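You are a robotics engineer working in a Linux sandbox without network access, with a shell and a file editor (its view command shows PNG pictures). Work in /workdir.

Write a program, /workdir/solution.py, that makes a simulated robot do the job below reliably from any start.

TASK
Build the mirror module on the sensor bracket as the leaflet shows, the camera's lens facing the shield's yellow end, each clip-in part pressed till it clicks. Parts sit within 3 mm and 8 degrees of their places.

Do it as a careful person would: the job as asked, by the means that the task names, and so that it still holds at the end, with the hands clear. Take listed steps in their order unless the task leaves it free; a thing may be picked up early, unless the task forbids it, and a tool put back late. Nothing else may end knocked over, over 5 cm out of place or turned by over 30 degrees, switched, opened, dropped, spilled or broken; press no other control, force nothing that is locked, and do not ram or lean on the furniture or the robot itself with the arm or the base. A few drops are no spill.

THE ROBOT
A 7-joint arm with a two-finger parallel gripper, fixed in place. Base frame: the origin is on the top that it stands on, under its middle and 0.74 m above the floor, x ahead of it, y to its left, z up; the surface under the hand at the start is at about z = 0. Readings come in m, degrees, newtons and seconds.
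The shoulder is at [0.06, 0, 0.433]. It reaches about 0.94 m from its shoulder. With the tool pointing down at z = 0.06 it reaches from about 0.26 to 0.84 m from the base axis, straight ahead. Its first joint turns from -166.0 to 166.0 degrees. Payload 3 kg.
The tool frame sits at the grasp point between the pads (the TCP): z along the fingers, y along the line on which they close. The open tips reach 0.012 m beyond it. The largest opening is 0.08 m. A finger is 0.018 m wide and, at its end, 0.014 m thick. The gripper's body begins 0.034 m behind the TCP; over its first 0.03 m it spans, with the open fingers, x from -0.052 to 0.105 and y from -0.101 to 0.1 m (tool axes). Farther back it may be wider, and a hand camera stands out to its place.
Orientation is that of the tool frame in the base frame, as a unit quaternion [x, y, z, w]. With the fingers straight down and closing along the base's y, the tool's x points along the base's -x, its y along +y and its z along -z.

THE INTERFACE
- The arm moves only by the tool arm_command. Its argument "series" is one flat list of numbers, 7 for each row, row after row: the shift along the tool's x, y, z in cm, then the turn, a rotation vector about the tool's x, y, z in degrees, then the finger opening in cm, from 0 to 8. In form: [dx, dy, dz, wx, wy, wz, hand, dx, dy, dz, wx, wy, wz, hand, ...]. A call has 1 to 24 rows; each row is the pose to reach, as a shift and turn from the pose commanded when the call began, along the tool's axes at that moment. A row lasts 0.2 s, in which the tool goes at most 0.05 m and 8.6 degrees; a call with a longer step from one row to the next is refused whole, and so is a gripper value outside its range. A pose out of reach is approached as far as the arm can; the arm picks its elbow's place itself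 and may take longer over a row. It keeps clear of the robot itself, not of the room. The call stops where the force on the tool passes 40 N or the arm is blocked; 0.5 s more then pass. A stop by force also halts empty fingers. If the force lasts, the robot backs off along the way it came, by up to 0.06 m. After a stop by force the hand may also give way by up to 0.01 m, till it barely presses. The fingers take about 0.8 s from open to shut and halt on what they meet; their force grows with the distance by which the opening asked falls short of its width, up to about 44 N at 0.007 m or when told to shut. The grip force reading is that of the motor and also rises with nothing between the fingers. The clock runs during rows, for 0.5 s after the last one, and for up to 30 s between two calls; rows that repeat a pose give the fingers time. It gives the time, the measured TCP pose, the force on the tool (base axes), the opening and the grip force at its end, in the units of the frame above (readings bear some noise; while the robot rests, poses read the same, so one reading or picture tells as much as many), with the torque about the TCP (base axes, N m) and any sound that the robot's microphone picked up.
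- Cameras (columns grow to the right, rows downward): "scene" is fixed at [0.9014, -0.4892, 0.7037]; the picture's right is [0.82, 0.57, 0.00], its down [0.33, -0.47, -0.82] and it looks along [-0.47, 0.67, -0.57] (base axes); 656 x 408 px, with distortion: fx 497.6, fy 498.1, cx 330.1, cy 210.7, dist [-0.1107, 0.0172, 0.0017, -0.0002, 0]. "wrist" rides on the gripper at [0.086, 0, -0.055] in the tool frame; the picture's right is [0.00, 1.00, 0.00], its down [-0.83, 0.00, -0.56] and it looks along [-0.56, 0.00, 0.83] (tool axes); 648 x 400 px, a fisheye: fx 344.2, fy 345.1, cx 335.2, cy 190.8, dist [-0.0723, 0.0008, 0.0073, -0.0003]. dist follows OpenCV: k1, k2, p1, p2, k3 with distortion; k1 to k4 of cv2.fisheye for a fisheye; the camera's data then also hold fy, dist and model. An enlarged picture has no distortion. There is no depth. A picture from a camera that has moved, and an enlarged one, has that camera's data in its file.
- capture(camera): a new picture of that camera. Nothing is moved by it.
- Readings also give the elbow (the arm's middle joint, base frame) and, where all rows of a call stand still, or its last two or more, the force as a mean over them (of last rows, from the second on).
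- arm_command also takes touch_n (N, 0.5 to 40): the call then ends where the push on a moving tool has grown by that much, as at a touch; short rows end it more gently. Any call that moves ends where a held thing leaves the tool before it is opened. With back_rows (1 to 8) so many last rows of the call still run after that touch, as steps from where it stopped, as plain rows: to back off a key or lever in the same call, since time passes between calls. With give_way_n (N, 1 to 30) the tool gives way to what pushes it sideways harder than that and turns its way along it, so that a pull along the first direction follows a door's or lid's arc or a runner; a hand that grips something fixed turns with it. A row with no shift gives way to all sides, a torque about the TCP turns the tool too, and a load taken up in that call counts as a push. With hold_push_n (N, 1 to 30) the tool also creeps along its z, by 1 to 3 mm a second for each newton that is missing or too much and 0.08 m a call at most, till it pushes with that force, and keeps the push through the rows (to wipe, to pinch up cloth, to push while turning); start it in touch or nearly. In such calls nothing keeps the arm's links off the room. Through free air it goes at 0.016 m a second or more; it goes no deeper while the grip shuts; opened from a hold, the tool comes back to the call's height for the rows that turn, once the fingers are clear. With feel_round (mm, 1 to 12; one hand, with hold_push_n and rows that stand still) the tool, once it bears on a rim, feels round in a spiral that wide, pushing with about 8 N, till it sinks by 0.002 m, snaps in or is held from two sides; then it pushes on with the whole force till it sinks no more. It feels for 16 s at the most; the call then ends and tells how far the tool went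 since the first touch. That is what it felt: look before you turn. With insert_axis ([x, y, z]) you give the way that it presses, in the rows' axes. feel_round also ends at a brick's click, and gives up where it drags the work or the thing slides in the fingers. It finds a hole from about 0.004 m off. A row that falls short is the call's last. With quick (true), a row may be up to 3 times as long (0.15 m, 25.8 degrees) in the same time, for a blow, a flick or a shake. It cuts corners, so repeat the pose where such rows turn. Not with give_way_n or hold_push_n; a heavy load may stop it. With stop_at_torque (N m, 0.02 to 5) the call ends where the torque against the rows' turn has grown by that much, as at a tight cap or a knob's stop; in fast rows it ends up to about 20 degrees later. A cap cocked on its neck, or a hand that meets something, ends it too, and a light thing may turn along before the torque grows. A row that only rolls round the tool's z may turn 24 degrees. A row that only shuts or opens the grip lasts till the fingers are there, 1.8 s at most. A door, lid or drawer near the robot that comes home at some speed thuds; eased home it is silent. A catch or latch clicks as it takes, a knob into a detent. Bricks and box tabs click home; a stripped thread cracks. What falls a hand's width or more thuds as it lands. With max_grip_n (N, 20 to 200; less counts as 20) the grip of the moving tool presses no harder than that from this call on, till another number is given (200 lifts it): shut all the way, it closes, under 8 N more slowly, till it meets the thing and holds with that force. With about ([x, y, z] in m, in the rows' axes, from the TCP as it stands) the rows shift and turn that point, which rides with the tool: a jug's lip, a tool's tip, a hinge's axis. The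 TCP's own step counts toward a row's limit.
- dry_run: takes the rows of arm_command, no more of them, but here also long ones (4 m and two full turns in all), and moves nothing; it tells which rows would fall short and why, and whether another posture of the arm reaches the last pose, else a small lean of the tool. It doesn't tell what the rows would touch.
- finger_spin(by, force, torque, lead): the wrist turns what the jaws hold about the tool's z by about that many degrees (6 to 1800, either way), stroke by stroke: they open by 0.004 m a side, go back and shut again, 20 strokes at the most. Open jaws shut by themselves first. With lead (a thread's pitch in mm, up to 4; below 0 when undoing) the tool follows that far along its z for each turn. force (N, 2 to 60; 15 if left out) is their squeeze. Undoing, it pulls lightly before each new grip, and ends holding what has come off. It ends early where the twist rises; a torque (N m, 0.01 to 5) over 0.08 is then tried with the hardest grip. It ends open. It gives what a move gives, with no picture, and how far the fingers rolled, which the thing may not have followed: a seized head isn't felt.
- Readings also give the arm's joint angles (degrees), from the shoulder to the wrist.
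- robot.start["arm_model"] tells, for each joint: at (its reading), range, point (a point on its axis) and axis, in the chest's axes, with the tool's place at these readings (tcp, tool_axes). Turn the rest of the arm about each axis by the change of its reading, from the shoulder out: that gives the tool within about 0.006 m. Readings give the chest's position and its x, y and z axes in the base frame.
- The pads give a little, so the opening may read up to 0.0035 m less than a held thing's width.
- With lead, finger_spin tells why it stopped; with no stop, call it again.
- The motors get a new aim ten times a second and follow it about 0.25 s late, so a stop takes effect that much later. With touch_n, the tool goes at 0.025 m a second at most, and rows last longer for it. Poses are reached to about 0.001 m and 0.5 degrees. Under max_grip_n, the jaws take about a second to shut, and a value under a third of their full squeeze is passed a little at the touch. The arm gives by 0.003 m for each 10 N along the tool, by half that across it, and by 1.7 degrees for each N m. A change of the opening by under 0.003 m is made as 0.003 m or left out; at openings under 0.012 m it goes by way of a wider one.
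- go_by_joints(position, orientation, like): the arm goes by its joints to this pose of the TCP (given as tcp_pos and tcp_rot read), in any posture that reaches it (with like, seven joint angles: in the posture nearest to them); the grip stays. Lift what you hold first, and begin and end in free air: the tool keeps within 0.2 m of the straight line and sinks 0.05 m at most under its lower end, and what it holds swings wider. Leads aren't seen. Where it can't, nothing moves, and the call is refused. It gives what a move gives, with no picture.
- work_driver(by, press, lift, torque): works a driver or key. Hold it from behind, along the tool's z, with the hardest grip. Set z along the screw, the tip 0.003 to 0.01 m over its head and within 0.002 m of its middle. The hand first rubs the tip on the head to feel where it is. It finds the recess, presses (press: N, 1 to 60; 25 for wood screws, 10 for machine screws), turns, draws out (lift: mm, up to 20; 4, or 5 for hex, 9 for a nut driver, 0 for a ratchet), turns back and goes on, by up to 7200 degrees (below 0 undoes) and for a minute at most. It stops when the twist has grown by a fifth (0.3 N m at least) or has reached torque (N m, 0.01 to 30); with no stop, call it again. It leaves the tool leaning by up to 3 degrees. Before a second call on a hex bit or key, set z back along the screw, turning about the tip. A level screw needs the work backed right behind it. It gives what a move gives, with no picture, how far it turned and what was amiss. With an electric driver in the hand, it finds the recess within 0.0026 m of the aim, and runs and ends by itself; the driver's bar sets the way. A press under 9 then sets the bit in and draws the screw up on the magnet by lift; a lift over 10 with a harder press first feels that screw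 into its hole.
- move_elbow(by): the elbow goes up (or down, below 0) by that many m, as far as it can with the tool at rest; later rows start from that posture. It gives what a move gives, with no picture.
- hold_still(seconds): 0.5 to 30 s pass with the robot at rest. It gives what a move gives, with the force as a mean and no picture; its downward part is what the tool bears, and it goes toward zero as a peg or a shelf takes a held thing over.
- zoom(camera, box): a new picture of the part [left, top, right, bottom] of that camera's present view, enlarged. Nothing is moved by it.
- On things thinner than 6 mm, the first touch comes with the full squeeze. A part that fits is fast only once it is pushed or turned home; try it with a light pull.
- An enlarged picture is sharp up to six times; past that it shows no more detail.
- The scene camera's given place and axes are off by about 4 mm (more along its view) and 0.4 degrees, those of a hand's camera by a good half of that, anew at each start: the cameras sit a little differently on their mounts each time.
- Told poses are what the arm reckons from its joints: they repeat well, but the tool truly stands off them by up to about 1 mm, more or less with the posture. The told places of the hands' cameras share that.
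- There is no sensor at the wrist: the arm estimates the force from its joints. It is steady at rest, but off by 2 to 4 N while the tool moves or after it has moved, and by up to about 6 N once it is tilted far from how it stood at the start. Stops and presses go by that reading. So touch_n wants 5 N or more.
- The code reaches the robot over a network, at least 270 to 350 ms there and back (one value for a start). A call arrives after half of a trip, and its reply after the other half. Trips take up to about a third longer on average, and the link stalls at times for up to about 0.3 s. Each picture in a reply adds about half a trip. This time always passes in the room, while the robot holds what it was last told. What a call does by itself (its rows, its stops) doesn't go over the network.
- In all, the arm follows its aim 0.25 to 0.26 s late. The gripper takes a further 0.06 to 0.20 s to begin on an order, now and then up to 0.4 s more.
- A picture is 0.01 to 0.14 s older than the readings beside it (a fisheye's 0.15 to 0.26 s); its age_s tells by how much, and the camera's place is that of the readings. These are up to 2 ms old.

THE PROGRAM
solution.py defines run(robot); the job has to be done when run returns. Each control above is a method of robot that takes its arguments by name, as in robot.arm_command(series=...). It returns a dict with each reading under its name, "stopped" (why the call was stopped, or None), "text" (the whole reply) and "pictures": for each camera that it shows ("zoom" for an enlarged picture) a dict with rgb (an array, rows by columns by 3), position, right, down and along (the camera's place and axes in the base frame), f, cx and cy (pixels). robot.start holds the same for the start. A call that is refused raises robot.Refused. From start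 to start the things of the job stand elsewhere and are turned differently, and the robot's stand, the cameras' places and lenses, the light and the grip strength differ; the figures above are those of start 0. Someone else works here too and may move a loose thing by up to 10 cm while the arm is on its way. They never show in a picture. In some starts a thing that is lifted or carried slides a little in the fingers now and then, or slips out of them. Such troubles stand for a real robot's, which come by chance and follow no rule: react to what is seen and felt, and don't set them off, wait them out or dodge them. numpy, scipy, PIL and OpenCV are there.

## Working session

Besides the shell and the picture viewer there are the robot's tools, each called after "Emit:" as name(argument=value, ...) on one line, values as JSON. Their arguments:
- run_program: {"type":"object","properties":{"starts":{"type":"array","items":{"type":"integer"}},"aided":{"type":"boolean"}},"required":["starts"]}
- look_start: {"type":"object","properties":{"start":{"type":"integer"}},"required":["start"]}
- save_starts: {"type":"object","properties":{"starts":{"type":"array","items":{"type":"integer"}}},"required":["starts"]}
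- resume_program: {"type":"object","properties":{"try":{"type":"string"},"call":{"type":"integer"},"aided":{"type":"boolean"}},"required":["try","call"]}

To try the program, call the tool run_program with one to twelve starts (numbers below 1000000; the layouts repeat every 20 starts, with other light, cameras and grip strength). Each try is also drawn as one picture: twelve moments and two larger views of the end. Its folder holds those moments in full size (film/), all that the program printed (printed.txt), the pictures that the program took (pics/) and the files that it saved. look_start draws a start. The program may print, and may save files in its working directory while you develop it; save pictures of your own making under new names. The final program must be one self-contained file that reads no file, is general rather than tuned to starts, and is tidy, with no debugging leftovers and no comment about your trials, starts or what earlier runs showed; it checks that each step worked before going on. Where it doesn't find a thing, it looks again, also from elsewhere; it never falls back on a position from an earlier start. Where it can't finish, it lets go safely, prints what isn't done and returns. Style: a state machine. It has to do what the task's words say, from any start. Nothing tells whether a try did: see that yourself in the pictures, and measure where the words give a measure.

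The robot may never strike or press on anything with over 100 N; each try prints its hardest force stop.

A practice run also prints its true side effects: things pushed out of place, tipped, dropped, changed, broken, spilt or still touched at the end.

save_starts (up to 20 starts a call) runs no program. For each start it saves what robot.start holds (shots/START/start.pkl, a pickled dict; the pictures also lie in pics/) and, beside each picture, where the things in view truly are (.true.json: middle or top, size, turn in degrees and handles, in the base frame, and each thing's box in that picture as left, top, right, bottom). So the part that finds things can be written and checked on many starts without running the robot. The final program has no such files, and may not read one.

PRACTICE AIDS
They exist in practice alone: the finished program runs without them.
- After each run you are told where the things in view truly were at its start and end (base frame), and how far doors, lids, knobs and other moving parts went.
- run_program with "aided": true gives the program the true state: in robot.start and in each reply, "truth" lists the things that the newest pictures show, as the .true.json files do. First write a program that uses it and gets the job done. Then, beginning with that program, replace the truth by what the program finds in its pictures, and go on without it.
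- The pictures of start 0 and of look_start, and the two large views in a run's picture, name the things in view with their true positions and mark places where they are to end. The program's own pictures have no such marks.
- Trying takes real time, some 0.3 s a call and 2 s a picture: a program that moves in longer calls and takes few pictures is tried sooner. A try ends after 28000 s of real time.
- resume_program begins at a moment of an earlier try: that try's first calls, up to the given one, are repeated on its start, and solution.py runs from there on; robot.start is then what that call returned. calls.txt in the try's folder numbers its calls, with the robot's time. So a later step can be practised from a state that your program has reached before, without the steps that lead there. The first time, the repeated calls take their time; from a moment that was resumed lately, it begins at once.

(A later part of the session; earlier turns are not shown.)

```bash
cd /workdir; cat src/60_plan.py src/62_route.py src/70_robot.py
```

```text
# --------------------------------------------------------------------------- grips and set-downs

PLAY = 9 * MM               # the jaws open by this much more than a part's width
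SEAT_PLAY = 6 * MM          # the same at a seat
WAY = 0.07                  # length of the straight way to and from a part
FAIR, REGRIP = 3.0, 3.0     # the cost of a move that is good enough, and that of changing the grip


Stop = namedtuple("Stop", "where tool way joints seat")


class Station(namedtuple("Station", "tools costs ways joints")):
    """How each of some grips serves a part at one place: the tool's pose, what it costs (infinite
    if it doesn't do), the straight way out from there, and the arm's posture at that way's end."""

    @classmethod
    def cheapest(cls, stations):
        """For each grip, the best of some stations."""
        best = np.argmin([station.costs for station in stations], axis=0)
        return cls(*(np.array(column)[best, np.arange(len(best))] for column in zip(*stations)))

    def stop(self, grips, index, seat=False):
        tool = self.tools[index]
        return Stop(tool @ inverse(grips.tools[index]), tool, self.ways[index], self.joints[index], seat)


class Move(namedtuple("Move", "cost width span pick put")):
    """A part is taken at one stop and put at the other; with no width, it is dragged there."""

    def grip(self, tool):
        return Grips.listed([(tool, self.width, self.span, 0)])


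class Planner:
    """Chooses how to take a part and where to put it next."""

    def __init__(self, model, room):
        self.model, self.room = model, room
        self.refused = []

    def postures(self, tools):
        joints, done = self.model.solve(tools, self.model.plain_postures(tools))
        for swivel in (60, -60):
            joints[~done], done[~done] = self.model.solve(tools[~done], self.model.plain_postures(tools[~done], swivel))
        return joints, done

    def station(self, part, where, grips, seat=False, lifted=True):
        room, tools, openings = self.room, where @ grips.tools, grips.spans + (SEAT_PLAY if seat else PLAY)
        station = Station(tools, np.full(len(tools), np.inf), np.zeros((len(tools), 3)), np.zeros((len(tools), 7)))
        others = room.things(but=part)
        things = [*others, (part.kind.shape, where, 0)]
        lean = lean_of(tools)
        index = np.flatnonzero((lean < (50 if seat else 68)) & ~self.was_refused(tools))
        index = index[apply(tools[index], FINGER)[..., 2].min(axis=1, initial=1) > 1.5 * MM]
        tight = np.zeros(len(tools))
        tight[index] = room.for_hand(tools[index], openings[index], others)
        index = index[tight[index] > 0]
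        low = np.zeros((len(tools), 7))
        low[index], done = self.postures(tools[index])
        index = index[done]
        index = index[room.for_links(self.model.forward(low[index])[1], others) > 0]
        outward = unit((where[:3, 3] - self.model.shoulder) * [1, 1, 0])
        ways = [UP] if seat else [-tools[:, :3, 2], UP, unit(outward + 0.5 * UP)]
        for rank, way in enumerate(ways):
            way = WAY * np.broadcast_to(way, (len(tools), 3))
            left = index[np.isinf(station.costs[index])]
            for share in (0, 0.12, 0.25, 0.45, 0.7, 1):
                shifts = poses(share * way[left])
                clear = room.for_hand(shifts @ tools[left], openings[left], things) > 0
                if share and lifted and not seat:
                    clear &= room.clearance(apply(shifts @ where, skin(part.kind.shape)), 0, others, False) > -1.5 * MM
                left = left[clear]
            high, done = self.model.solve(poses(way[left]) @ tools[left], low[left])
            done &= np.abs(high - low[left]).max(axis=1, initial=0) < 35
            left, high = left[done], high[done]
            station.ways[left], station.joints[left] = way[left], high
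            station.costs[left] = ((lean[left] / (20 if seat else 32))**2 + 0.5 * rank + self.model.strain(low[left])
                                   + 0.5 * self.model.strain(high) + 0.6 * (1 - tight[left] / NEAR)**4)
        return station

    def was_refused(self, tools):
        out = np.zeros(len(tools), bool)
        for tool in self.refused:
            out |= np.all(np.abs(tools - tool)[:, :3] < [0.06, 0.06, 0.06, 0.006], axis=(1, 2))
        return out

    def any_way_round(self, part, where, grips, seat=False):
        """The station for the best of the ways round that the part fits.  Like grips are tried once."""
        count = len(part.kind.turns)
        tools = np.concatenate([way_round @ grips.tools for way_round in part.kind.turns])
        keys = np.rint(tools[:, :3] * [100, 100, 100, 5000] + 0.23).astype(int).reshape(len(tools), -1)
        _, once, same = np.unique(keys, axis=0, return_index=True, return_inverse=True)
        joint = self.station(part, where, Grips(tools[once], None, np.tile(grips.spans, count)[once], None), seat)
        return Station.cheapest([Station(*(column[index] for column in joint)) for index in same.reshape(count, -1)])

    def eased(self, part, where, grips, angle):
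        """The station for letting a part go while it still stands on an edge, so that the hand leans less."""
        shape, tools = part.kind.shape, where @ grips.tools
        middle = apply(where, shape.middle)
        axes = unit(np.cross(tools[:, :3, 2], -UP))
        tilts = [Rotation.from_rotvec(axes * angle * share, degrees=True).as_matrix() for share in (1, 1.5, 1.7)]
        heights = [-np.min(tilt[:, 2] @ (apply(where, shape.hull) - middle).T, axis=1) for tilt in tilts]
        tilted = poses(middle * [1, 1, 0] + heights[0][:, None] * UP, tilts[0]) @ pose(-middle) @ tools
        tilted[(lean_of(tools) < 40) | (heights[2] < heights[1])] = np.eye(4)        # needless, or it would topple
        station = self.station(part, where, grips._replace(tools=inverse(where) @ tilted))
        return station._replace(costs=station.costs + angle / 8)

    def free_spots(self, part):
        """Two points on bare bench, in easy reach, with room for the part."""
        spots = self.room.bench.bare_spots(part.kind.radius + 0.02)
        reach = np.linalg.norm((spots - self.model.shoulder)[:, :2], axis=1)
        spots, reach = spots[np.abs(reach - 0.5) < 0.2], reach[np.abs(reach - 0.5) < 0.2]
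        apart = np.full(len(spots), 0.25)
        for shape, where, _ in self.room.things(but=part):
            apart = np.minimum(apart, shape.distance(apply(inverse(where), spots + 0.01 * UP), 0 * apart, 0.25))
        apart -= part.kind.radius
        costs = (np.abs(reach - 0.48) * 3 + np.linalg.norm((spots - self.room.bracket[:3, 3])[:, :2], axis=1)
                 + 8 * np.maximum(0.08 - apart, 0) + np.where(apart > 0.012, 0, np.inf))
        for _ in range(2):
            if np.isfinite(costs).any():
                spot = spots[np.argmin(costs)]
                costs[np.linalg.norm(spots - spot, axis=1) < 0.12] = np.inf
                yield pose(spot) @ about_z(np.degrees(np.arctan2(*(spot - self.model.shoulder)[1::-1])))

    def put_station(self, part, where, grips):
        plain = self.station(part, where, grips)
        return plain, Station.cheapest([plain, *(self.eased(part, where, grips, angle) for angle in (6, 12) if part.fallen)])

    def next_move(self, part, seat, held=None):
        """The best way to bring the part to its seat or, where no one grip does that, to a place
        on the bench from which it can get there.  `held` is the grip of a part in the hand."""
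        kind = part.kind
        grips, rests = (kind.all_grips, kind.all_rests) if part.fallen else (kind.grips, kind.rests)
        now = held or grips
        pick = None if held else self.any_way_round(part, part.where, grips)
        taking = now.costs + (0 if held else pick.costs)
        if np.isinf(taking).all():
            return None
        seating = self.any_way_round(part, seat, grips, True)
        firsts = [self.any_way_round(part, seat, held, True) if held else seating]
        totals = taking + firsts[0].costs[None]
        picks, puts = [], []
        for spot, rest in itertools.product(self.free_spots(part), rests):
            if totals.min() < (FAIR if not picks else FAIR + REGRIP + 1 if len(picks) % (8 * len(rests)) else np.inf):
                break
            for where in (spot @ about_z(yaw) @ rest for yaw in range(0, 360, 45)):
                again, put = self.put_station(part, where, grips)
                picks.append(again.costs + grips.costs)
                puts.append(put.costs)
                firsts.append(self.put_station(part, where, held)[1] if held else put)
            onward = direct = REGRIP + np.min(picks + seating.costs, axis=1)
            for _ in range(2):
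                leaving = np.min(0.5 * np.array(puts) + onward[:, None], axis=0)
                onward = np.minimum(direct, REGRIP + np.min(0.5 * np.array(picks) + leaving, axis=1))
            totals = np.vstack([totals[:1], 0.5 * (taking + [put.costs for put in firsts[1:]]) + onward[:, None]])
        place, index = np.unravel_index(np.argmin(totals), totals.shape)
        if np.isinf(totals[place, index]):
            return None
        return Move(totals[place, index], now.widths[index], now.spans[index], pick and pick.stop(now, index),
                    firsts[place].stop(now, index, place == 0))

    def anywhere(self, part, held):
        """A stop on the bench for a held part, whichever way up that leaves it."""
        in_hand = inverse(held.tools[0])
        for spot, lift, yaw in itertools.product(self.free_spots(part), (0, 0.005, 0.012), range(0, 360, 45)):
            where = spot @ about_z(yaw) @ pose((0, 0, lift)) @ part.kind.resting(DOWN @ in_hand)
            station = self.station(part, where, held)
            if np.isfinite(station.costs[0]):
                return station.stop(held, 0)
        return None

    def awkwardness(self, part, where):
        """Grows as a part lies too near or too far, or close to other things."""
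        reach = np.linalg.norm((apply(where, part.kind.shape.middle) - self.model.shoulder)[:2])
        cost = 30 * max(abs(reach - 0.5) - 0.16, 0)
        for shape, place, _ in self.room.things(but=part):
            points = apply(inverse(place) @ where, skin(part.kind.shape))
            cost += (1 - shape.distance(points, np.zeros(len(points)), 0.06).min() / 0.06)**2
        return cost

    def touches(self, part):
        """Poses of the shut fingers just over the part, as grips."""
        shape, back = part.kind.shape, inverse(part.where)
        top, length = apply(part.where, shape.hull)[:, 2].max() + 2.5 * MM, np.argmax(shape.high - shape.low)
        found = []
        for share, yaw, pitch in itertools.product((0, 0.4, -0.4, 0.75, -0.75), range(0, 360, 10), range(-56, 57, 8)):
            spot = apply(part.where, shape.middle + share * (shape.high - shape.middle) * np.eye(3)[length])
            edge = pose((9 * MM * np.sign(pitch), 0, -12 * MM))
            tool = pose((*spot[:2], top)) @ about_z(yaw) @ DOWN @ about_y(pitch) @ edge
            found.append((back @ tool, 0, -PLAY, 3 * abs(share)))
        return Grips.listed(found)

    def drag_move(self, part):
        """The best way to draw a part over the bench, by the fingertips, to a handier place."""
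        grips, others = self.touches(part), self.room.things(but=part)
        start = self.station(part, part.where, grips, lifted=False)
        order = np.argsort(start.costs + grips.costs)[:np.isfinite(start.costs).sum()][:150]
        spots = self.room.bench.bare_spots(0.03)
        shifts = [length * turn([0, 0, way])[:, 0] for way in range(0, 360, 15) for length in (0.04, 0.07, 0.1)]
        shifts.sort(key=lambda shift: self.awkwardness(part, pose(shift) @ part.where) + 3 * np.linalg.norm(shift))
        lying = apply(part.where, skin(part.kind.shape))
        room = min(self.room.clearance(lying[None], 0, others, False)[0], 4 * MM) - MM
        for shift in shifts[:40] if len(order) else ():
            steps = poses(np.linspace(0.125, 1, 8)[:, None] * shift)
            end = apply(steps[-1] @ part.where, part.kind.shape.middle)
            if (self.room.clearance(apply(steps, lying), 0, others, False).min() < room
                    or np.linalg.norm((spots - end)[:, :2], axis=1).min() > 0.03):
                continue
            index, joints = order, start.joints[order]
            for step in steps[[0, 2, 4, 7]]:
                tools = step @ start.tools[index]
                joints, done = self.model.solve(tools, joints)
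                done &= self.room.for_hand(tools, 0, others) > 0
                done &= self.room.for_links(self.model.forward(joints)[1], others) > 0
                index, joints = index[done], joints[done]
            if len(index):
                pick = start.stop(grips, index[0])
                put = pick._replace(where=steps[-1] @ pick.where, tool=steps[-1] @ pick.tool)
                return Move(start.costs[index[0]], 0, -PLAY, pick, put)
        return None


# ------------------------------------------------------------------------------- ways through air

LEVERS = np.radians([0.6, 0.6, 0.45, 0.45, 0.25, 0.25, 0.12])       # travel of the hand for a degree
BERTH = 0.014               # room kept in passing


class Router:
    """Finds postures to go through, and postures to look from."""

    def __init__(self, planner):
        self.planner, self.model, self.room = planner, planner.model, planner.room

    def room_at(self, joints, opening, load=None):
        """Clearance of the arm in these postures; `load` is (part, its pose in the tool's frame)."""
        tools, pivots, _ = self.model.forward(joints)
        things = self.room.things(but=load and load[0])
        room = np.minimum(self.room.for_hand(tools, opening, things), self.room.for_links(pivots, things))
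        if load:
            points = apply(tools @ load[1], skin(load[0].kind.shape))
            room = np.minimum(room, self.room.clearance(points, 0, [*things, (COLUMN, np.eye(4), 0)]))
        return room

    def waypoints(self, ends):
        """Postures above both ends and above the way between them."""
        seeds = np.array([ends[0], ends[1], *[ends[0] + (ends[1] - ends[0]) * share for share in (0.3, 0.7)]])
        tools, starts = [], []
        for seed, tool in zip(seeds, self.model.forward(seeds)[0]):
            out = (tool[:3, 3] - self.model.shoulder) * [1, 1, 0]
            reach = np.linalg.norm(out)
            for rise in (0.04, 0.1, 0.18, 0.3):
                for wanted in {np.clip(reach, 0.27, 0.75), np.clip(reach, 0.36, 0.6), 0.4}:
                    tools.append(pose(unit(out) * (wanted - reach) + rise * UP) @ tool)
                    starts.append(seed)
        joints, done = self.model.solve(np.array(tools), np.array(starts))
        return joints[done]

    def route(self, start, goal, opening, load=None, shun=()):
        """The shortest chain of postures whose links are clear, or None."""
        nodes = np.vstack([start, goal, self.waypoints([start, goal])])
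        room = self.room_at(nodes, opening, load)
        keep = (room > BERTH) | (np.arange(len(nodes)) < 2)
        nodes, room = nodes[keep], np.minimum(room[keep], BERTH)
        lengths = np.linalg.norm((nodes[:, None] - nodes) * LEVERS, axis=2) + 0.06
        for a, b in shun:
            at = [np.argmin(np.abs(nodes - end).sum(axis=1)) for end in (a, b)]
            lengths[at[0], at[1]] = np.inf
        clear = set()
        for _ in range(250):
            before = dijkstra(lengths, indices=0, return_predecessors=True)[1]
            if before[1] < 0:
                break
            chain = [1]
            while chain[0]:
                chain.insert(0, before[chain[0]])
            for a, b in zip(chain, chain[1:]):
                if (a, b) not in clear:
                    travel = np.abs(nodes[b] - nodes[a]) @ LEVERS
                    shares = np.linspace(0, 1, int(travel / 0.022) + 3)
                    wanted = np.minimum(*[room[end] + 0.12 * np.maximum(travel * away - 0.08, 0)
                                          for end, away in ((a, shares), (b, 1 - shares))])
                    found = self.room_at(nodes[a] + shares[:, None] * (nodes[b] - nodes[a]), opening, load)
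                    if np.any(found < np.minimum(wanted, BERTH) - MM):
                        lengths[a, b] = np.inf
                        break
                    clear.add((a, b))
            else:
                return nodes[chain]
        return None

    def viewpoints(self, target, distance, joints, camera, headings=range(0, 360, 20), slant=0):
        """Postures, best first, in which the camera (its pose in the tool's frame) faces `target`."""
        choices = np.array(list(itertools.product(headings, (-15, 0, 15, 30, 45), (0.85, 1, 1.2))))
        tools = np.array([pose(target) @ about_z(heading) @ about_y(-tilt) @ DOWN @ about_z(90)
                          @ pose((0, 0, -distance * scale)) @ about_x(-5) @ inverse(camera)
                          for heading, tilt, scale in choices])
        postures, done = self.planner.postures(tools)
        done[done] = self.room_at(postures[done], 0.08) > BERTH
        eyes, aim = (tools @ camera)[:, :3, 3], target + 0.015 * UP
        for shape, where, _ in [*self.room.furniture(), (COLUMN, np.eye(4), 0)]:
            done &= ~shape.hides(apply(inverse(where), eyes), apply(inverse(where), aim)) | (shape is BRACKET)
        costs = (((choices[:, 1] - slant) / 25)**2 + 3 * np.abs(choices[:, 2] - 1) + self.model.strain(postures)
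                 + 1.5 * np.linalg.norm((postures - joints) * LEVERS, axis=1))
        return postures[done][np.argsort(costs[done])]


# ------------------------------------------------------------------------------ moving and looking

class Arm:
    """The robot's controls, in poses, with its latest readings."""

    def __init__(self, robot):
        self.robot, self.model = robot, Kinematics(robot.start)
        self.opening = robot.start["grip_width"]
        self.clicked = False
        self.read(robot.start)

    def read(self, reply):
        self.tool = pose(reply["tcp_pos"], Rotation.from_quat(reply["tcp_rot"]).as_matrix())
        self.joints, self.width = np.array(reply["joint angles"]), reply["grip_width"]
        self.force = np.array(reply["contact_force"])
        self.clicked |= any(line.startswith("heard") and "snap" in line for line in reply["text"].splitlines())
        self.stopped = reply["stopped"]
        return self.stopped is None

    def rows(self, steps, **options):
        series = [float(value) for step in steps for value in (*step, np.clip(self.opening * 100, 0, 8))]
        return self.read(self.robot.arm_command(series=series, **options))

    def line(self, goal, stride=0.02, **options):
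        """Goes straight to a pose.  Tells whether it went there without a stop."""
        while True:
            change = inverse(self.tool) @ goal
            distance, angle = gap(self.tool, goal)
            count = int(max(distance / stride, angle / 6)) + 1
            shares = np.minimum(np.arange(1, min(count + 1, 24) + 1) / count, 1)
            if not self.rows(shares[:, None] * np.r_[change[:3, 3] * 100, turn_of(change)], **options):
                return False
            if count <= 24 or gap(self.tool, goal)[0] > distance - stride:
                return gap(self.tool, goal)[0] < 0.004

    def jaws(self, opening):
        if abs(opening - self.opening) > 0.5 * MM:
            self.opening = opening
            self.rows(np.zeros((1, 6)))

    def pushing(self, force, way):
        """Options that keep up a push along a direction of the base frame."""
        return {"hold_push_n": force, "insert_axis": (self.tool[:3, :3].T @ way).tolist()}

    def swing(self, joints):
        """Goes to a posture in legs so short that each keeps to the straight line between the angles."""
        start = self.joints
        legs = int(np.max(np.abs(joints - start) / [55, 55, 60, 70, 80, 80, 120])) + 1
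        postures = start + np.arange(1, legs + 1)[:, None] / legs * (joints - start)
        for posture, tool in zip(postures, self.model.forward(postures)[0]):
            turned = Rotation.from_matrix(tool[:3, :3]).as_quat()
            reply = self.robot.go_by_joints(position=tool[:3, 3].tolist(), orientation=turned.tolist(), like=posture.tolist())
            if not self.read(reply):
                return False
        return True


class Eyes:
    """The hand's camera."""

    def __init__(self, robot, arm):
        self.robot, self.arm = robot, arm
        self.lens = View(robot.start["pictures"]["wrist"])
        self.place = inverse(arm.tool) @ self.lens.told         # in the tool's frame, as told
        self.mount = np.eye(4)

    def hand(self):
        return hand_shapes(self.arm.tool, self.arm.width)

    def scene(self):
        return View(self.robot.capture(camera="scene")["pictures"]["scene"])

    def wide(self):
        return View(self.robot.capture(camera="wrist")["pictures"]["wrist"], self.mount)

    def close(self, points):
        """An enlarged picture that takes in these points."""
        pixels = self.lens.pixels(apply(inverse(self.arm.tool @ self.place @ self.mount), points))
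        size = np.array(self.lens.rgb.shape[1::-1])
        low, high = np.clip([pixels.min(axis=0), pixels.max(axis=0)], 0, size)
        half = np.clip(np.max(high - low) / 2 + 8, 56, size[1] / 2)
        middle = np.clip((low + high) / 2, half, size - half)
        box = np.clip(np.r_[middle - half, middle + half], 0, np.tile(size, 2))
        return View(self.robot.zoom(camera="wrist", box=box.tolist())["pictures"]["zoom"], self.mount)
```

```bash
cd /workdir; cat src/80_job.py
```

```text
# -------------------------------------------------------------------------------- the state machine

SURE = 0.5                  # share of a drawing's edges that a picture must bear out
HELD = 0.4                  # the same for a part between the fingers or in its seat
TOUCH = 8                   # newtons that count as a touch
LOOKS = 14                  # pictures in one round of a search

Lead = namedtuple("Lead", "rank part middle radius")


class Stuck(Exception):
    """The job can't be taken further."""


class Job:
    """Each state is a method that does one step, checks it and gives the next state."""

    def __init__(self, robot):
        self.robot, self.arm = robot, Arm(robot)
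        self.eyes = Eyes(robot, self.arm)
        self.parts = [Part(kind) for kind, _, _ in LEAFLET_STEPS]
        self.room = Room(self.parts)
        self.planner = Planner(self.arm.model, self.room)
        self.router = Router(self.planner)
        self.step, self.tries = 0, Counter()
        self.part = self.move = None
        self.in_hand = None         # pose of the held part in the tool's frame
        self.last_seen = None       # where a part was before it went missing
        self.looks, self.leads, self.followed = 0, [], []
        self.trouble = None

    def run(self):
        state = self.find_bracket
        while state is not None:
            try:
                state = state()
            except Exception as trouble:
                self.say(_tb.format_exc())  #dbg
                state = self.give_up if self.trouble is None else None
                self.trouble = self.trouble or trouble
        left = [kind.name for kind, _, _ in LEAFLET_STEPS[self.step:]]
        print(f"Not fitted: {', '.join(left)} ({self.trouble})." if left else "The mirror module is built.")

    # .................................................................................. helpers

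    def count(self, what, most):
        """Counts a try at something for the present step, and gives up after the last."""
        self.tries[self.step, what] += 1
        if self.tries[self.step, what] > most:
            raise Stuck(f"too many tries to {what}")
        return self.tries[self.step, what]

    def travel(self, goal):
        """Goes through free air to a posture.  Tells whether it got there."""
        load = None if self.in_hand is None else (self.part, self.in_hand)
        shun = []
        for _ in range(4):
            chain = self.router.route(self.arm.joints, goal, max(self.arm.width, self.arm.opening), load, shun)
            if chain is None:
                return False
            try:
                for leg in zip(chain, chain[1:]):
                    if not self.arm.swing(leg[1]):
                        return False
                return True
            except self.robot.Refused as refusal:
                self.say(f"refused: {refusal}")  #dbg
                shun.append(leg)
        return False

    def face(self, target, distance, **options):
        """Brings the camera to face a point."""
        postures = self.router.viewpoints(target, distance, self.arm.joints, self.eyes.place, **options)
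        return any(self.travel(posture) for posture in postures[:4])

    def views_round(self, middle, points, turned):
        """Enlarged pictures of some points from up to three sides."""
        bearing = np.degrees(np.arctan2(middle[1], middle[0])) + turned
        for side in (0, 120, 240):
            if self.face(middle, 0.3, headings=bearing + side + np.arange(-30, 31, 10), slant=25):
                yield self.eyes.close(points)

    def plan_of(self, view, but=None):
        return Plan(view, self.room.bracket, self.room.shapes(but) + self.eyes.hand())

    def seat(self):
        _, at, height = LEAFLET_STEPS[self.step]
        return self.room.bracket @ pose(np.r_[at, height] * MM)

    def missing(self):
        return [part for part in self.parts if part.where is None]

    def holds(self):
        return -4 * MM < self.arm.width - self.move.width < 1.5 * MM

    def grip(self):
        return self.move.grip(inverse(self.in_hand))

    # ........................................................................ getting to know the bench

    def bracket_in(self, view, guesses):
        fits = [fit_on_table(view, BRACKET, guess @ about_z(half), 10, 5, self.eyes.hand(), 0.4)
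                for guess in guesses for half in (0, 180)]
        return max(fits, key=lambda fit: fit[1], default=(None, 0))

    def find_bracket(self):
        """The fixed camera tells roughly where the bracket is; the hand's camera makes sure."""
        self.arm.line(raised(self.arm.tool, max(0.33 - self.arm.tool[2, 3], 0)), 0.04)
        scene = self.eyes.scene()
        guess, share = self.bracket_in(scene, bracket_guesses(scene))
        places = [about_z(bearing) @ pose((0.5, 0, 0)) for bearing in (0, 50, -50, 100, -100)]
        for place in [guess] * (share > 0.35) + places:
            if not self.face(place[:3, 3], 0.5):
                continue
            wide = self.eyes.wide()
            where, share = self.bracket_in(wide, bracket_guesses(wide))
            self.say(f"bracket {share:.2f}")  #dbg
            if share > 0.4:
                self.room.bracket = where
                return lambda: self.find_leaflet([scene, wide])
        raise Stuck("the bracket was not found")

    def find_leaflet(self, views):
        """The leaflet is the tallest thing in the arm's way."""
        where, score = fit_leaflet([self.plan_of(view) for view in views])
        self.say(f"leaflet {score:.2f} {where[:2, 3]} {yaw_of(where):.0f}")  #dbg
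        if score < 0.55 and len(views) < 4:
            self.face(apply(self.room.bracket, [0.12 * (-1)**len(views), 0.12, 0]), 0.5)
            return lambda: self.find_leaflet([*views, self.eyes.wide()])
        self.room.leaflet, self.room.floor = where, CARTON_HEIGHT
        return self.measure_bracket

    def measure_bracket(self):
        """Views from three sides give the bracket's true pose and how the camera sits on the hand."""
        views, rough, hands = [], [], []
        turned = 40 * self.count("measure the bracket", 3)
        for view in self.views_round(self.room.bracket[:3, 3], apply(self.room.bracket, BRACKET.hull), turned):
            where, share = fit_on_table(view, BRACKET, self.room.bracket, 8, 3, self.eyes.hand(), 0.4)
            self.say(f"  view {share:.2f} {where[:2, 3]}")  #dbg
            if share > 0.4:
                views, rough, hands = [*views, view], [*rough, where], [*hands, self.eyes.hand()]
        if len(views) < 2:
            return self.measure_bracket
        bracket, mount, share = calibrate(views, rough, hands)
        self.say(f"calibrated {share:.2f} {bracket[:2, 3] * 1000} {yaw_of(bracket):.2f} {mount[:3, 3] * 1000} {turn_of(mount)}")  #dbg
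        if share < 0.4:
            return self.measure_bracket
        self.room.bracket, self.eyes.mount, self.room.bench = bracket, mount, Bench(bracket)
        return self.survey

    def survey(self):
        """Looks at whatever of the bench isn't explained yet, till all parts and cartons are known."""
        self.leads = sorted((lead for lead in self.leads if lead.part.where is None), key=first)
        if self.leads:
            self.followed.append(self.leads.pop(0))
            return lambda: self.examine(*self.followed[-1][1:])
        bench = self.room.bench
        open_ = bench.unexplained(self.room.shapes(), self.arm.model.shoulder)
        worth = cv2.GaussianBlur(open_.astype(np.float32), (0, 0), 7) * open_
        self.say(f"survey: {open_.sum()} open, worth {worth.max():.2f}, missing {[p.kind.name for p in self.missing()]}")  #dbg
        if not self.missing() and (self.last_seen is not None or worth.max() < 0.3 or self.looks >= LOOKS - 1):
            return self.choose
        self.looks += 1
        if not open_.any() or self.looks % LOOKS == 0:
            return self.widen_search
        if self.last_seen is not None:
            worth = np.sqrt(worth) * np.exp(-np.linalg.norm(bench.points - self.last_seen, axis=-1) / 0.1)
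        target = bench.points[np.unravel_index(np.argmax(worth), worth.shape)]
        bench.looks += 0.5 * (np.linalg.norm(bench.points - target, axis=-1) < 0.05)
        if self.face(target, 0.42):
            self.take_stock(self.eyes.wide())
        return self.survey

    def widen_search(self):
        """Starts a new round in which the missing parts may lie in any way; after that, trusts no place."""
        self.looks = LOOKS * -(-self.looks // LOOKS)
        if self.looks > 3 * LOOKS:
            raise Stuck(f"the {self.missing()[0].kind.name} was not found")
        for part in self.parts:
            part.fallen |= part.where is None and self.looks != 2 * LOOKS
            if self.looks == 2 * LOOKS and not part.seated:
                part.where = None
        self.followed = []
        self.room.bench.forget()
        return self.survey

    def take_stock(self, wide):
        """Enlarges each unknown patch of a picture to see whether it is a missing part."""
        plan, done = self.plan_of(wide), []
        for _ in range(12):
            kinds = {part.kind for part in self.missing() if not part.fallen}
            guesses = [(score, kind, where) for kind in kinds for score, where in plan.guesses(kind)
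                       if all(np.linalg.norm(where[:3, 3] - at) > 0.04 for at in done)]
            if not guesses:
                break
            _, kind, where = max(guesses, key=lambda guess: guess[0] + 2 * guess[1].radius)
            done.append(where[:3, 3])
            round_it = level(circle(max(kind.radius + 0.02, 0.085), where[:2, 3], facets=8), 0.015)
            for part in self.recognise(self.plan_of(self.eyes.close(round_it))):
                plan.hide(part.kind.shape, part.where)
        for part in self.missing():
            if part.fallen:
                self.note_leads(plan, part)
        self.room.bench.add(plan)

    def recognise(self, plan):
        """Gives a place to each missing part that a close picture shows."""
        while True:
            parts = {part.kind: part for part in self.missing() if not part.fallen}.values()
            fits = [(*plan.best_fit(part.kind), part) for part in parts]
            self.say("   " + " ".join(f"{p.kind.name}={s:.2f}" for s, _, p in fits if s))  #dbg
            share, where, part = max(fits, key=first, default=(0, None, None))
            if share < SURE:
                return
            part.where = where
            plan.hide(part.kind.shape, where)
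            yield part

    def note_leads(self, plan, part):
        """Places where a fallen part may be: new patches of its tone, and the bracket."""
        lost_at = self.room.bracket[:3, 3] if self.last_seen is None else self.last_seen
        leads = [Lead(0.3, part, self.room.bracket[:3, 3], 0.14)]
        for outline, patch in plan.patches_like(part.kind, 0.2):
            centre, radius = cv2.minEnclosingCircle(plan.points(outline)[:, :2].astype(np.float32))
            rank = np.linalg.norm(centre - lost_at[:2]) + 0.25 * (not self.room.bench.was_bare(patch))
            if rank < 0.35 or self.room.bench.was_bare(patch) or self.looks > LOOKS:
                leads.append(Lead(rank, part, np.r_[centre, 0], np.clip(radius, 0.03, 0.14)))
        self.leads += [lead for lead in leads if not any(
            old.part is part and np.linalg.norm(old.middle - lead.middle) < 0.04 for old in self.followed)]
        self.say(f"   leads {[(round(l.rank, 2), l.middle[:2], round(l.radius, 3)) for l in self.leads]}")  #dbg

    def examine(self, part, middle, radius):
        """Looks from three sides for a part that may lie in any way within `radius` of a point."""
        kind, things = part.kind, self.room.shapes(but=part)
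        round_it = level(circle(min(radius + kind.shape.size, 0.15), middle[:2], facets=12), max(middle[2], 0.02))
        traces = [Traces(view, things + self.eyes.hand(), kind.tone)
                  for view in self.views_round(middle, round_it, 40 * self.count("examine a part", 40))]
        _, share, where = hunt(traces, kind, middle, radius, things, part.where) if len(traces) > 1 else (0, 0, None)
        self.say(f"  examine {kind.name} {middle} r {radius:.2f} views {len(traces)} share {share:.2f} " + ("" if where is None else f"{apply(where, kind.shape.middle)} tilt {180 - lean_of(where):.0f}"))  #dbg
        if radius > 0.06 and share > HELD:
            return lambda: self.examine(part, apply(where, kind.shape.middle), 0.02)
        if share < SURE:
            return self.survey if part.where is None else self.search([part])
        if kind is SENSOR_LENS and where[2, 2] < 0:                 # its two faces are alike
            where = where @ pose(2 * kind.shape.middle) @ about_x(180)
        if part is self.part and kind.alike(where, self.seat(), 2 * MM, 5) and (self.arm.clicked or not kind.clicks):
            return self.next_step
        at_rest = kind.at_rest(where)
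        part.where, part.fallen = (where, True) if at_rest is None else (at_rest, False)
        return self.survey if self.missing() else self.choose

    def search(self, parts):
        """Forgets where these parts were and has the survey look for them."""
        self.last_seen = (self.arm.tool if parts[0].where is None else parts[0].where)[:3, 3] * [1, 1, 0]
        for part in parts:
            part.where = None
        self.looks, self.leads, self.followed = 0, [], []
        self.room.floor = CARTON_HEIGHT
        self.room.bench.forget()
        return self.survey

    # ............................................................................ fetching a part

    def choose(self):
        """Plans the next move of the part that the leaflet asks for."""
        kind = LEAFLET_STEPS[self.step][0]
        self.count(f"fetch the {kind.name}", 20)
        self.room.floor = 1.5 * MM
        loose = sorted((part for part in self.parts if part.kind is kind and not part.seated), key=lambda part: not part.fallen)
        for plan in (lambda part: self.planner.next_move(part, self.seat()), self.planner.drag_move):
            for self.part in loose[:1] if loose[0].fallen else loose:
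                self.move = plan(self.part)
                if self.move is not None:
                    self.say(f"== {kind.name}: cost {self.move.cost:.1f} w {self.move.width * 1000:.0f} lean {lean_of(self.move.pick.tool):.0f} > {lean_of(self.move.put.tool):.0f} seat {self.move.put.seat} tilt {180 - lean_of(self.move.pick.where):.0f} > {180 - lean_of(self.move.put.where):.0f}")  #dbg
                    self.part.where = self.move.pick.where
                    return self.approach
        raise Stuck(f"the hand can't get at the {kind.name}")

    def approach(self):
        """Goes to the part and makes sure that it still lies where it was seen."""
        part, pick = self.part, self.move.pick
        self.arm.jaws(self.move.span + PLAY)
        if not self.travel(pick.joints):
            self.planner.refused.append(pick.tool)
            return self.choose
        if not self.look_again(part):
            return self.search([part])
        grip = self.move.grip(inverse(pick.where) @ pick.tool)
        station = self.planner.station(part, part.where, grip, lifted=self.move.width > 0)
        if np.isinf(station.costs[0]) or not part.kind.alike(pick.where, part.where, 0.008, 6):
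            return self.choose
        self.move = self.move._replace(pick=station.stop(grip, 0))
        return self.grasp if self.move.width else self.drag

    def look_again(self, part):
        """Measures a loose part from close by.  Tells whether it was there."""
        kind, before = part.kind, part.where
        plan = self.plan_of(self.eyes.close(apply(before, kind.shape.grown(0.02))), but=part)
        spins = kind.round and abs(before[2, 2]) > 0.99
        middle = pose(apply(before, kind.shape.middle))
        starts = [middle @ about_z(angle) @ inverse(middle) @ before for angle in range(0, 1 if spins or part.fallen else 360, 90)]
        fits = [fit_on_table(plan.view, kind.shape, start, 6, 0 if spins else 6, plan.things) for start in starts]
        where, share = max(fits, key=lambda fit: fit[1] + 0.04 * (fit is fits[0]))
        if share < SURE and not part.fallen:
            share, where = plan.best_fit(kind)
        self.say(f"  look {[round(f[1], 2) for f in fits]} {share:.2f}")  #dbg
        if share < (HELD if part.fallen else SURE):
            return False
        if spins:
            where = pose(where[:3, 3], before[:3, :3])
        level_frame = pose(where[:3, 3])
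        shifted = fit_freely(plan.view, [(kind.shape, where)], level_frame, (3, 3, 0.4, 0.01, 0.01, 0.01), plan.things)[0]
        part.where = shifted @ inverse(level_frame) @ where
        self.say(f"    moved {(part.where - before)[:3, 3] * 1000} {gap(before, where)[1]:.1f}")  #dbg
        return True

    def drag(self):
        """Draws the part along the bench under the shut fingertips."""
        arm, part, pick, put = self.arm, self.part, self.move.pick, self.move.put
        shift = pose((put.where - pick.where)[:3, 3])
        if arm.line(pose(pick.way) @ pick.tool) and arm.line(pick.tool, touch_n=TOUCH):
            arm.line(raised(pick.tool, -10 * MM), 0.002, touch_n=5)
            self.say(f"  drag touch {(arm.tool - pick.tool)[:3, 3] * 1000} {arm.force}")  #dbg
            arm.line(shift @ arm.tool, 0.006, **arm.pushing(6, -UP))
            self.say(f"  drag end {(arm.tool - put.tool)[:3, 3] * 1000} {arm.force}")  #dbg
            part.where = shift @ part.where
        else:
            self.planner.refused.append(pick.tool)
        arm.line(raised(arm.tool, 8 * MM))
        arm.line(pose(pick.way) @ arm.tool)
        return self.choose if self.look_again(part) else self.search([part])

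    def grasp(self):
        """Takes the part and lifts it; the opening tells whether it is held."""
        part, pick, arm = self.part, self.move.pick, self.arm
        above = pose(pick.way) @ pick.tool
        if arm.line(above) and arm.line(pick.tool, touch_n=TOUCH):
            arm.jaws(0)
            self.say(f"  grasp off {(inverse(pick.tool) @ arm.tool)[:3, 3] * 1000} width {arm.width * 1000:.1f}")  #dbg
            if self.holds():
                self.in_hand, part.where, arm.clicked = inverse(pick.tool) @ part.where, None, False
                arm.line(above)
                return self.carry
            arm.jaws(self.move.span + PLAY)
        elif arm.stopped is None:
            self.planner.refused.append(pick.tool)
        self.say(f"  grasp failed {arm.stopped} {gap(arm.tool, pick.tool)}")  #dbg
        arm.line(above)
        if self.count("grasp", 12) % 2 == 0:
            self.planner.refused.append(pick.tool)
        near = [other for other in self.parts if not other.seated and gap(other.where, part.where)[0] < 0.25]
        return self.search([part, *near])

    def carry(self):
        arrived = self.holds() and self.travel(self.move.put.joints)
        if not self.holds():
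            return self.lost
        if not arrived:
            self.planner.refused.append(self.move.put.tool)
            return self.replan
        return self.line_up

    def replan(self):
        """Finds a place for the part as it now sits in the fingers."""
        move = self.planner.next_move(self.part, self.seat(), self.grip()) if self.count("carry", 12) % 4 else None
        self.say(f"  replan {move and (move.cost, move.put.seat)}")  #dbg
        if move is None:
            return self.put_aside
        self.move = move
        return self.carry

    def put_aside(self):
        """Makes for the bench, to start afresh with this part."""
        stop = self.planner.anywhere(self.part, self.grip())
        if stop is None:
            raise Stuck(f"there is no place for the {self.part.kind.name}")
        self.move, self.part.fallen = self.move._replace(put=stop), True
        return self.carry

    def lost(self):
        self.say(f"  LOST at {self.arm.tool[:3, 3]} {self.arm.stopped}")  #dbg
        self.in_hand, self.part.fallen = None, True
        self.arm.jaws(self.move.span + SEAT_PLAY)
        self.arm.line(raised(self.arm.tool, max(CARTON_HEIGHT + 0.04 - self.arm.tool[2, 3], 0)))
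        self.arm.jaws(0.08)
        return self.search([self.part])

    # ............................................................................ putting it in

    def line_up(self):
        """Holds the part just over its place and measures how it sits in the fingers."""
        arm, put, kind = self.arm, self.move.put, self.part.kind
        self.count("line up", 20)
        over = pose(unit(put.way) * (kind.depth * put.seat + 15 * MM)) @ put.where
        arm.line(over @ inverse(self.in_hand), touch_n=TOUCH)
        if not self.holds():
            return self.lost
        view = self.eyes.close(apply(arm.tool @ self.in_hand, kind.shape.grown(0.006)))
        in_hand, share = fit_held(view, kind.shape, arm.tool, self.in_hand, self.eyes.hand())
        _snap(self, "held", tool=arm.tool, width=arm.width)  #dbg
        self.say(f"  in hand {share:.2f} {(in_hand @ inverse(self.in_hand))[:3, 3] * 1000} {turn_of(in_hand @ inverse(self.in_hand))} snap {len(_snaps) - 1}")  #dbg
        if share > HELD:
            self.in_hand = in_hand
        if np.isinf(self.planner.station(self.part, put.where, self.grip(), put.seat).costs[0]):
            arm.line(pose(put.way) @ put.tool)
            return self.replan
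        if not put.seat:
            return self.set_down
        view = self.eyes.close(apply(put.where, level(oblong(0.1, 0.1), 0)))
        seat = self.seat_in(view, put.where, [(kind.shape, arm.tool @ self.in_hand)])
        return lambda: self.insert(seat)

    def seat_in(self, view, seat, others):
        """A seat's pose as this picture shows it."""
        built = [(BRACKET, self.room.bracket), *[(part.kind.shape, part.where) for part in self.parts if part.seated]]
        seen, share = fit_freely(view, built, seat, (0.6, 0.6, 0.6, 0.15, 0.15, 0.2), others + self.eyes.hand())
        self.say(f"  seat {share:.2f} {(seen - seat)[:3, 3] * 1000} {turn_of(seen @ inverse(seat))}")  #dbg
        return seen if share > 0.35 else seat

    def insert(self, seat):
        """Lowers the part into its seat and presses it home."""
        arm, kind = self.arm, self.part.kind
        home = seat @ inverse(self.in_hand)
        for height in (4, 2, 1):
            arm.line(raised(home, kind.depth + height * MM), 0.004, touch_n=TOUCH)
        self.say(f"  over {(arm.tool - home)[:3, 3] * 1000} {turn_of(arm.tool @ inverse(home))}")  #dbg
        arm.line(home, 0.002, touch_n=6)
        self.say(f"  touch {(arm.tool - home)[:3, 3] * 1000} {arm.force}")  #dbg
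        for force in (12, 20, 27, 30):
            if not self.holds():
                return self.lost
            arm.line(raised(arm.tool, -0.022), 0.001, touch_n=force)
            height = (arm.tool - home)[2, 3]
            self.say(f"  press {force} {(arm.tool - home)[:3, 3] * 1000} {arm.force} {arm.clicked} {arm.stopped and arm.stopped[:40]}")  #dbg
            if arm.clicked or (not kind.clicks and height < MM):
                return lambda: self.let_go(seat)
            if height > kind.depth - MM > 0:
                break
        arm.line(raised(arm.tool, kind.depth + 10 * MM))
        return self.line_up if self.count("press the part home", 9) % 3 else self.put_aside

    def let_go(self, seat):
        """Opens the jaws, lifts the hand and sees whether the part sits in its place."""
        arm, part, shape = self.arm, self.part, self.part.kind.shape
        arm.jaws(self.move.span + SEAT_PLAY)
        part.where, self.in_hand = self.move.put.where, None
        arm.line(raised(arm.tool, WAY))
        view = self.eyes.close(np.vstack([apply(seat, shape.hull), apply(seat, level(oblong(0.1, 0.1), 0))]))
        seat = self.seat_in(view, part.where, [(shape, seat)])
        where, share = fit_freely(view, [(shape, seat)], seat, (0.5, 0.5, 3, 2, 2, 1), self.room.shapes(part) + self.eyes.hand())
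        self.say(f"  check {share:.2f} {(where - seat)[:3, 3] * 1000} {turn_of(inverse(seat) @ where)}")  #dbg
        if share > HELD and part.kind.alike(where, seat, 2 * MM, 5):
            return self.next_step
        part.fallen = True
        return lambda: self.examine(part, apply(seat, shape.middle), 0.02)

    def next_step(self):
        self.part.where, self.part.seated, self.part.fallen = self.seat(), True, False
        self.part, self.step = None, self.step + 1
        if self.step == len(LEAFLET_STEPS):
            return self.withdraw
        return self.survey if self.missing() else self.choose

    def set_down(self):
        """Puts the part on the bench, to take it again with another grip."""
        arm, part, put = self.arm, self.part, self.move.put
        goal = put.where @ inverse(self.in_hand)
        arm.line(pose(unit(put.way) * 6 * MM) @ goal, touch_n=TOUCH)
        arm.line(raised(goal, -2 * MM), 0.002, touch_n=5)
        self.say(f"  set down {(arm.tool - goal)[:3, 3] * 1000} {arm.force}")  #dbg
        if not self.holds():
            return self.lost
        arm.jaws(self.move.span + PLAY)
        part.where, self.in_hand = put.where, None
        arm.line(pose(put.way) @ goal)
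        if self.trouble:
            return self.withdraw
        return (lambda: self.examine(part, apply(put.where, part.kind.shape.middle), 0.03)) if part.fallen else self.choose

    def give_up(self):
        """Puts down what the hand holds."""
        stop = None if self.in_hand is None else self.planner.anywhere(self.part, self.grip())
        if stop is None or not self.travel(stop.joints) or not self.holds():
            return self.withdraw
        self.move = self.move._replace(put=stop)
        return self.set_down

    def withdraw(self):
        """Leaves the hand open and clear of everything."""
        if self.in_hand is not None:
            self.arm.line(raised(self.arm.tool, -self.arm.tool[2, 3]), touch_n=TOUCH)
            self.arm.jaws(self.move.span + PLAY)
        self.arm.line(raised(self.arm.tool, 0.08))


def run(robot):
    Job(robot).run()
```

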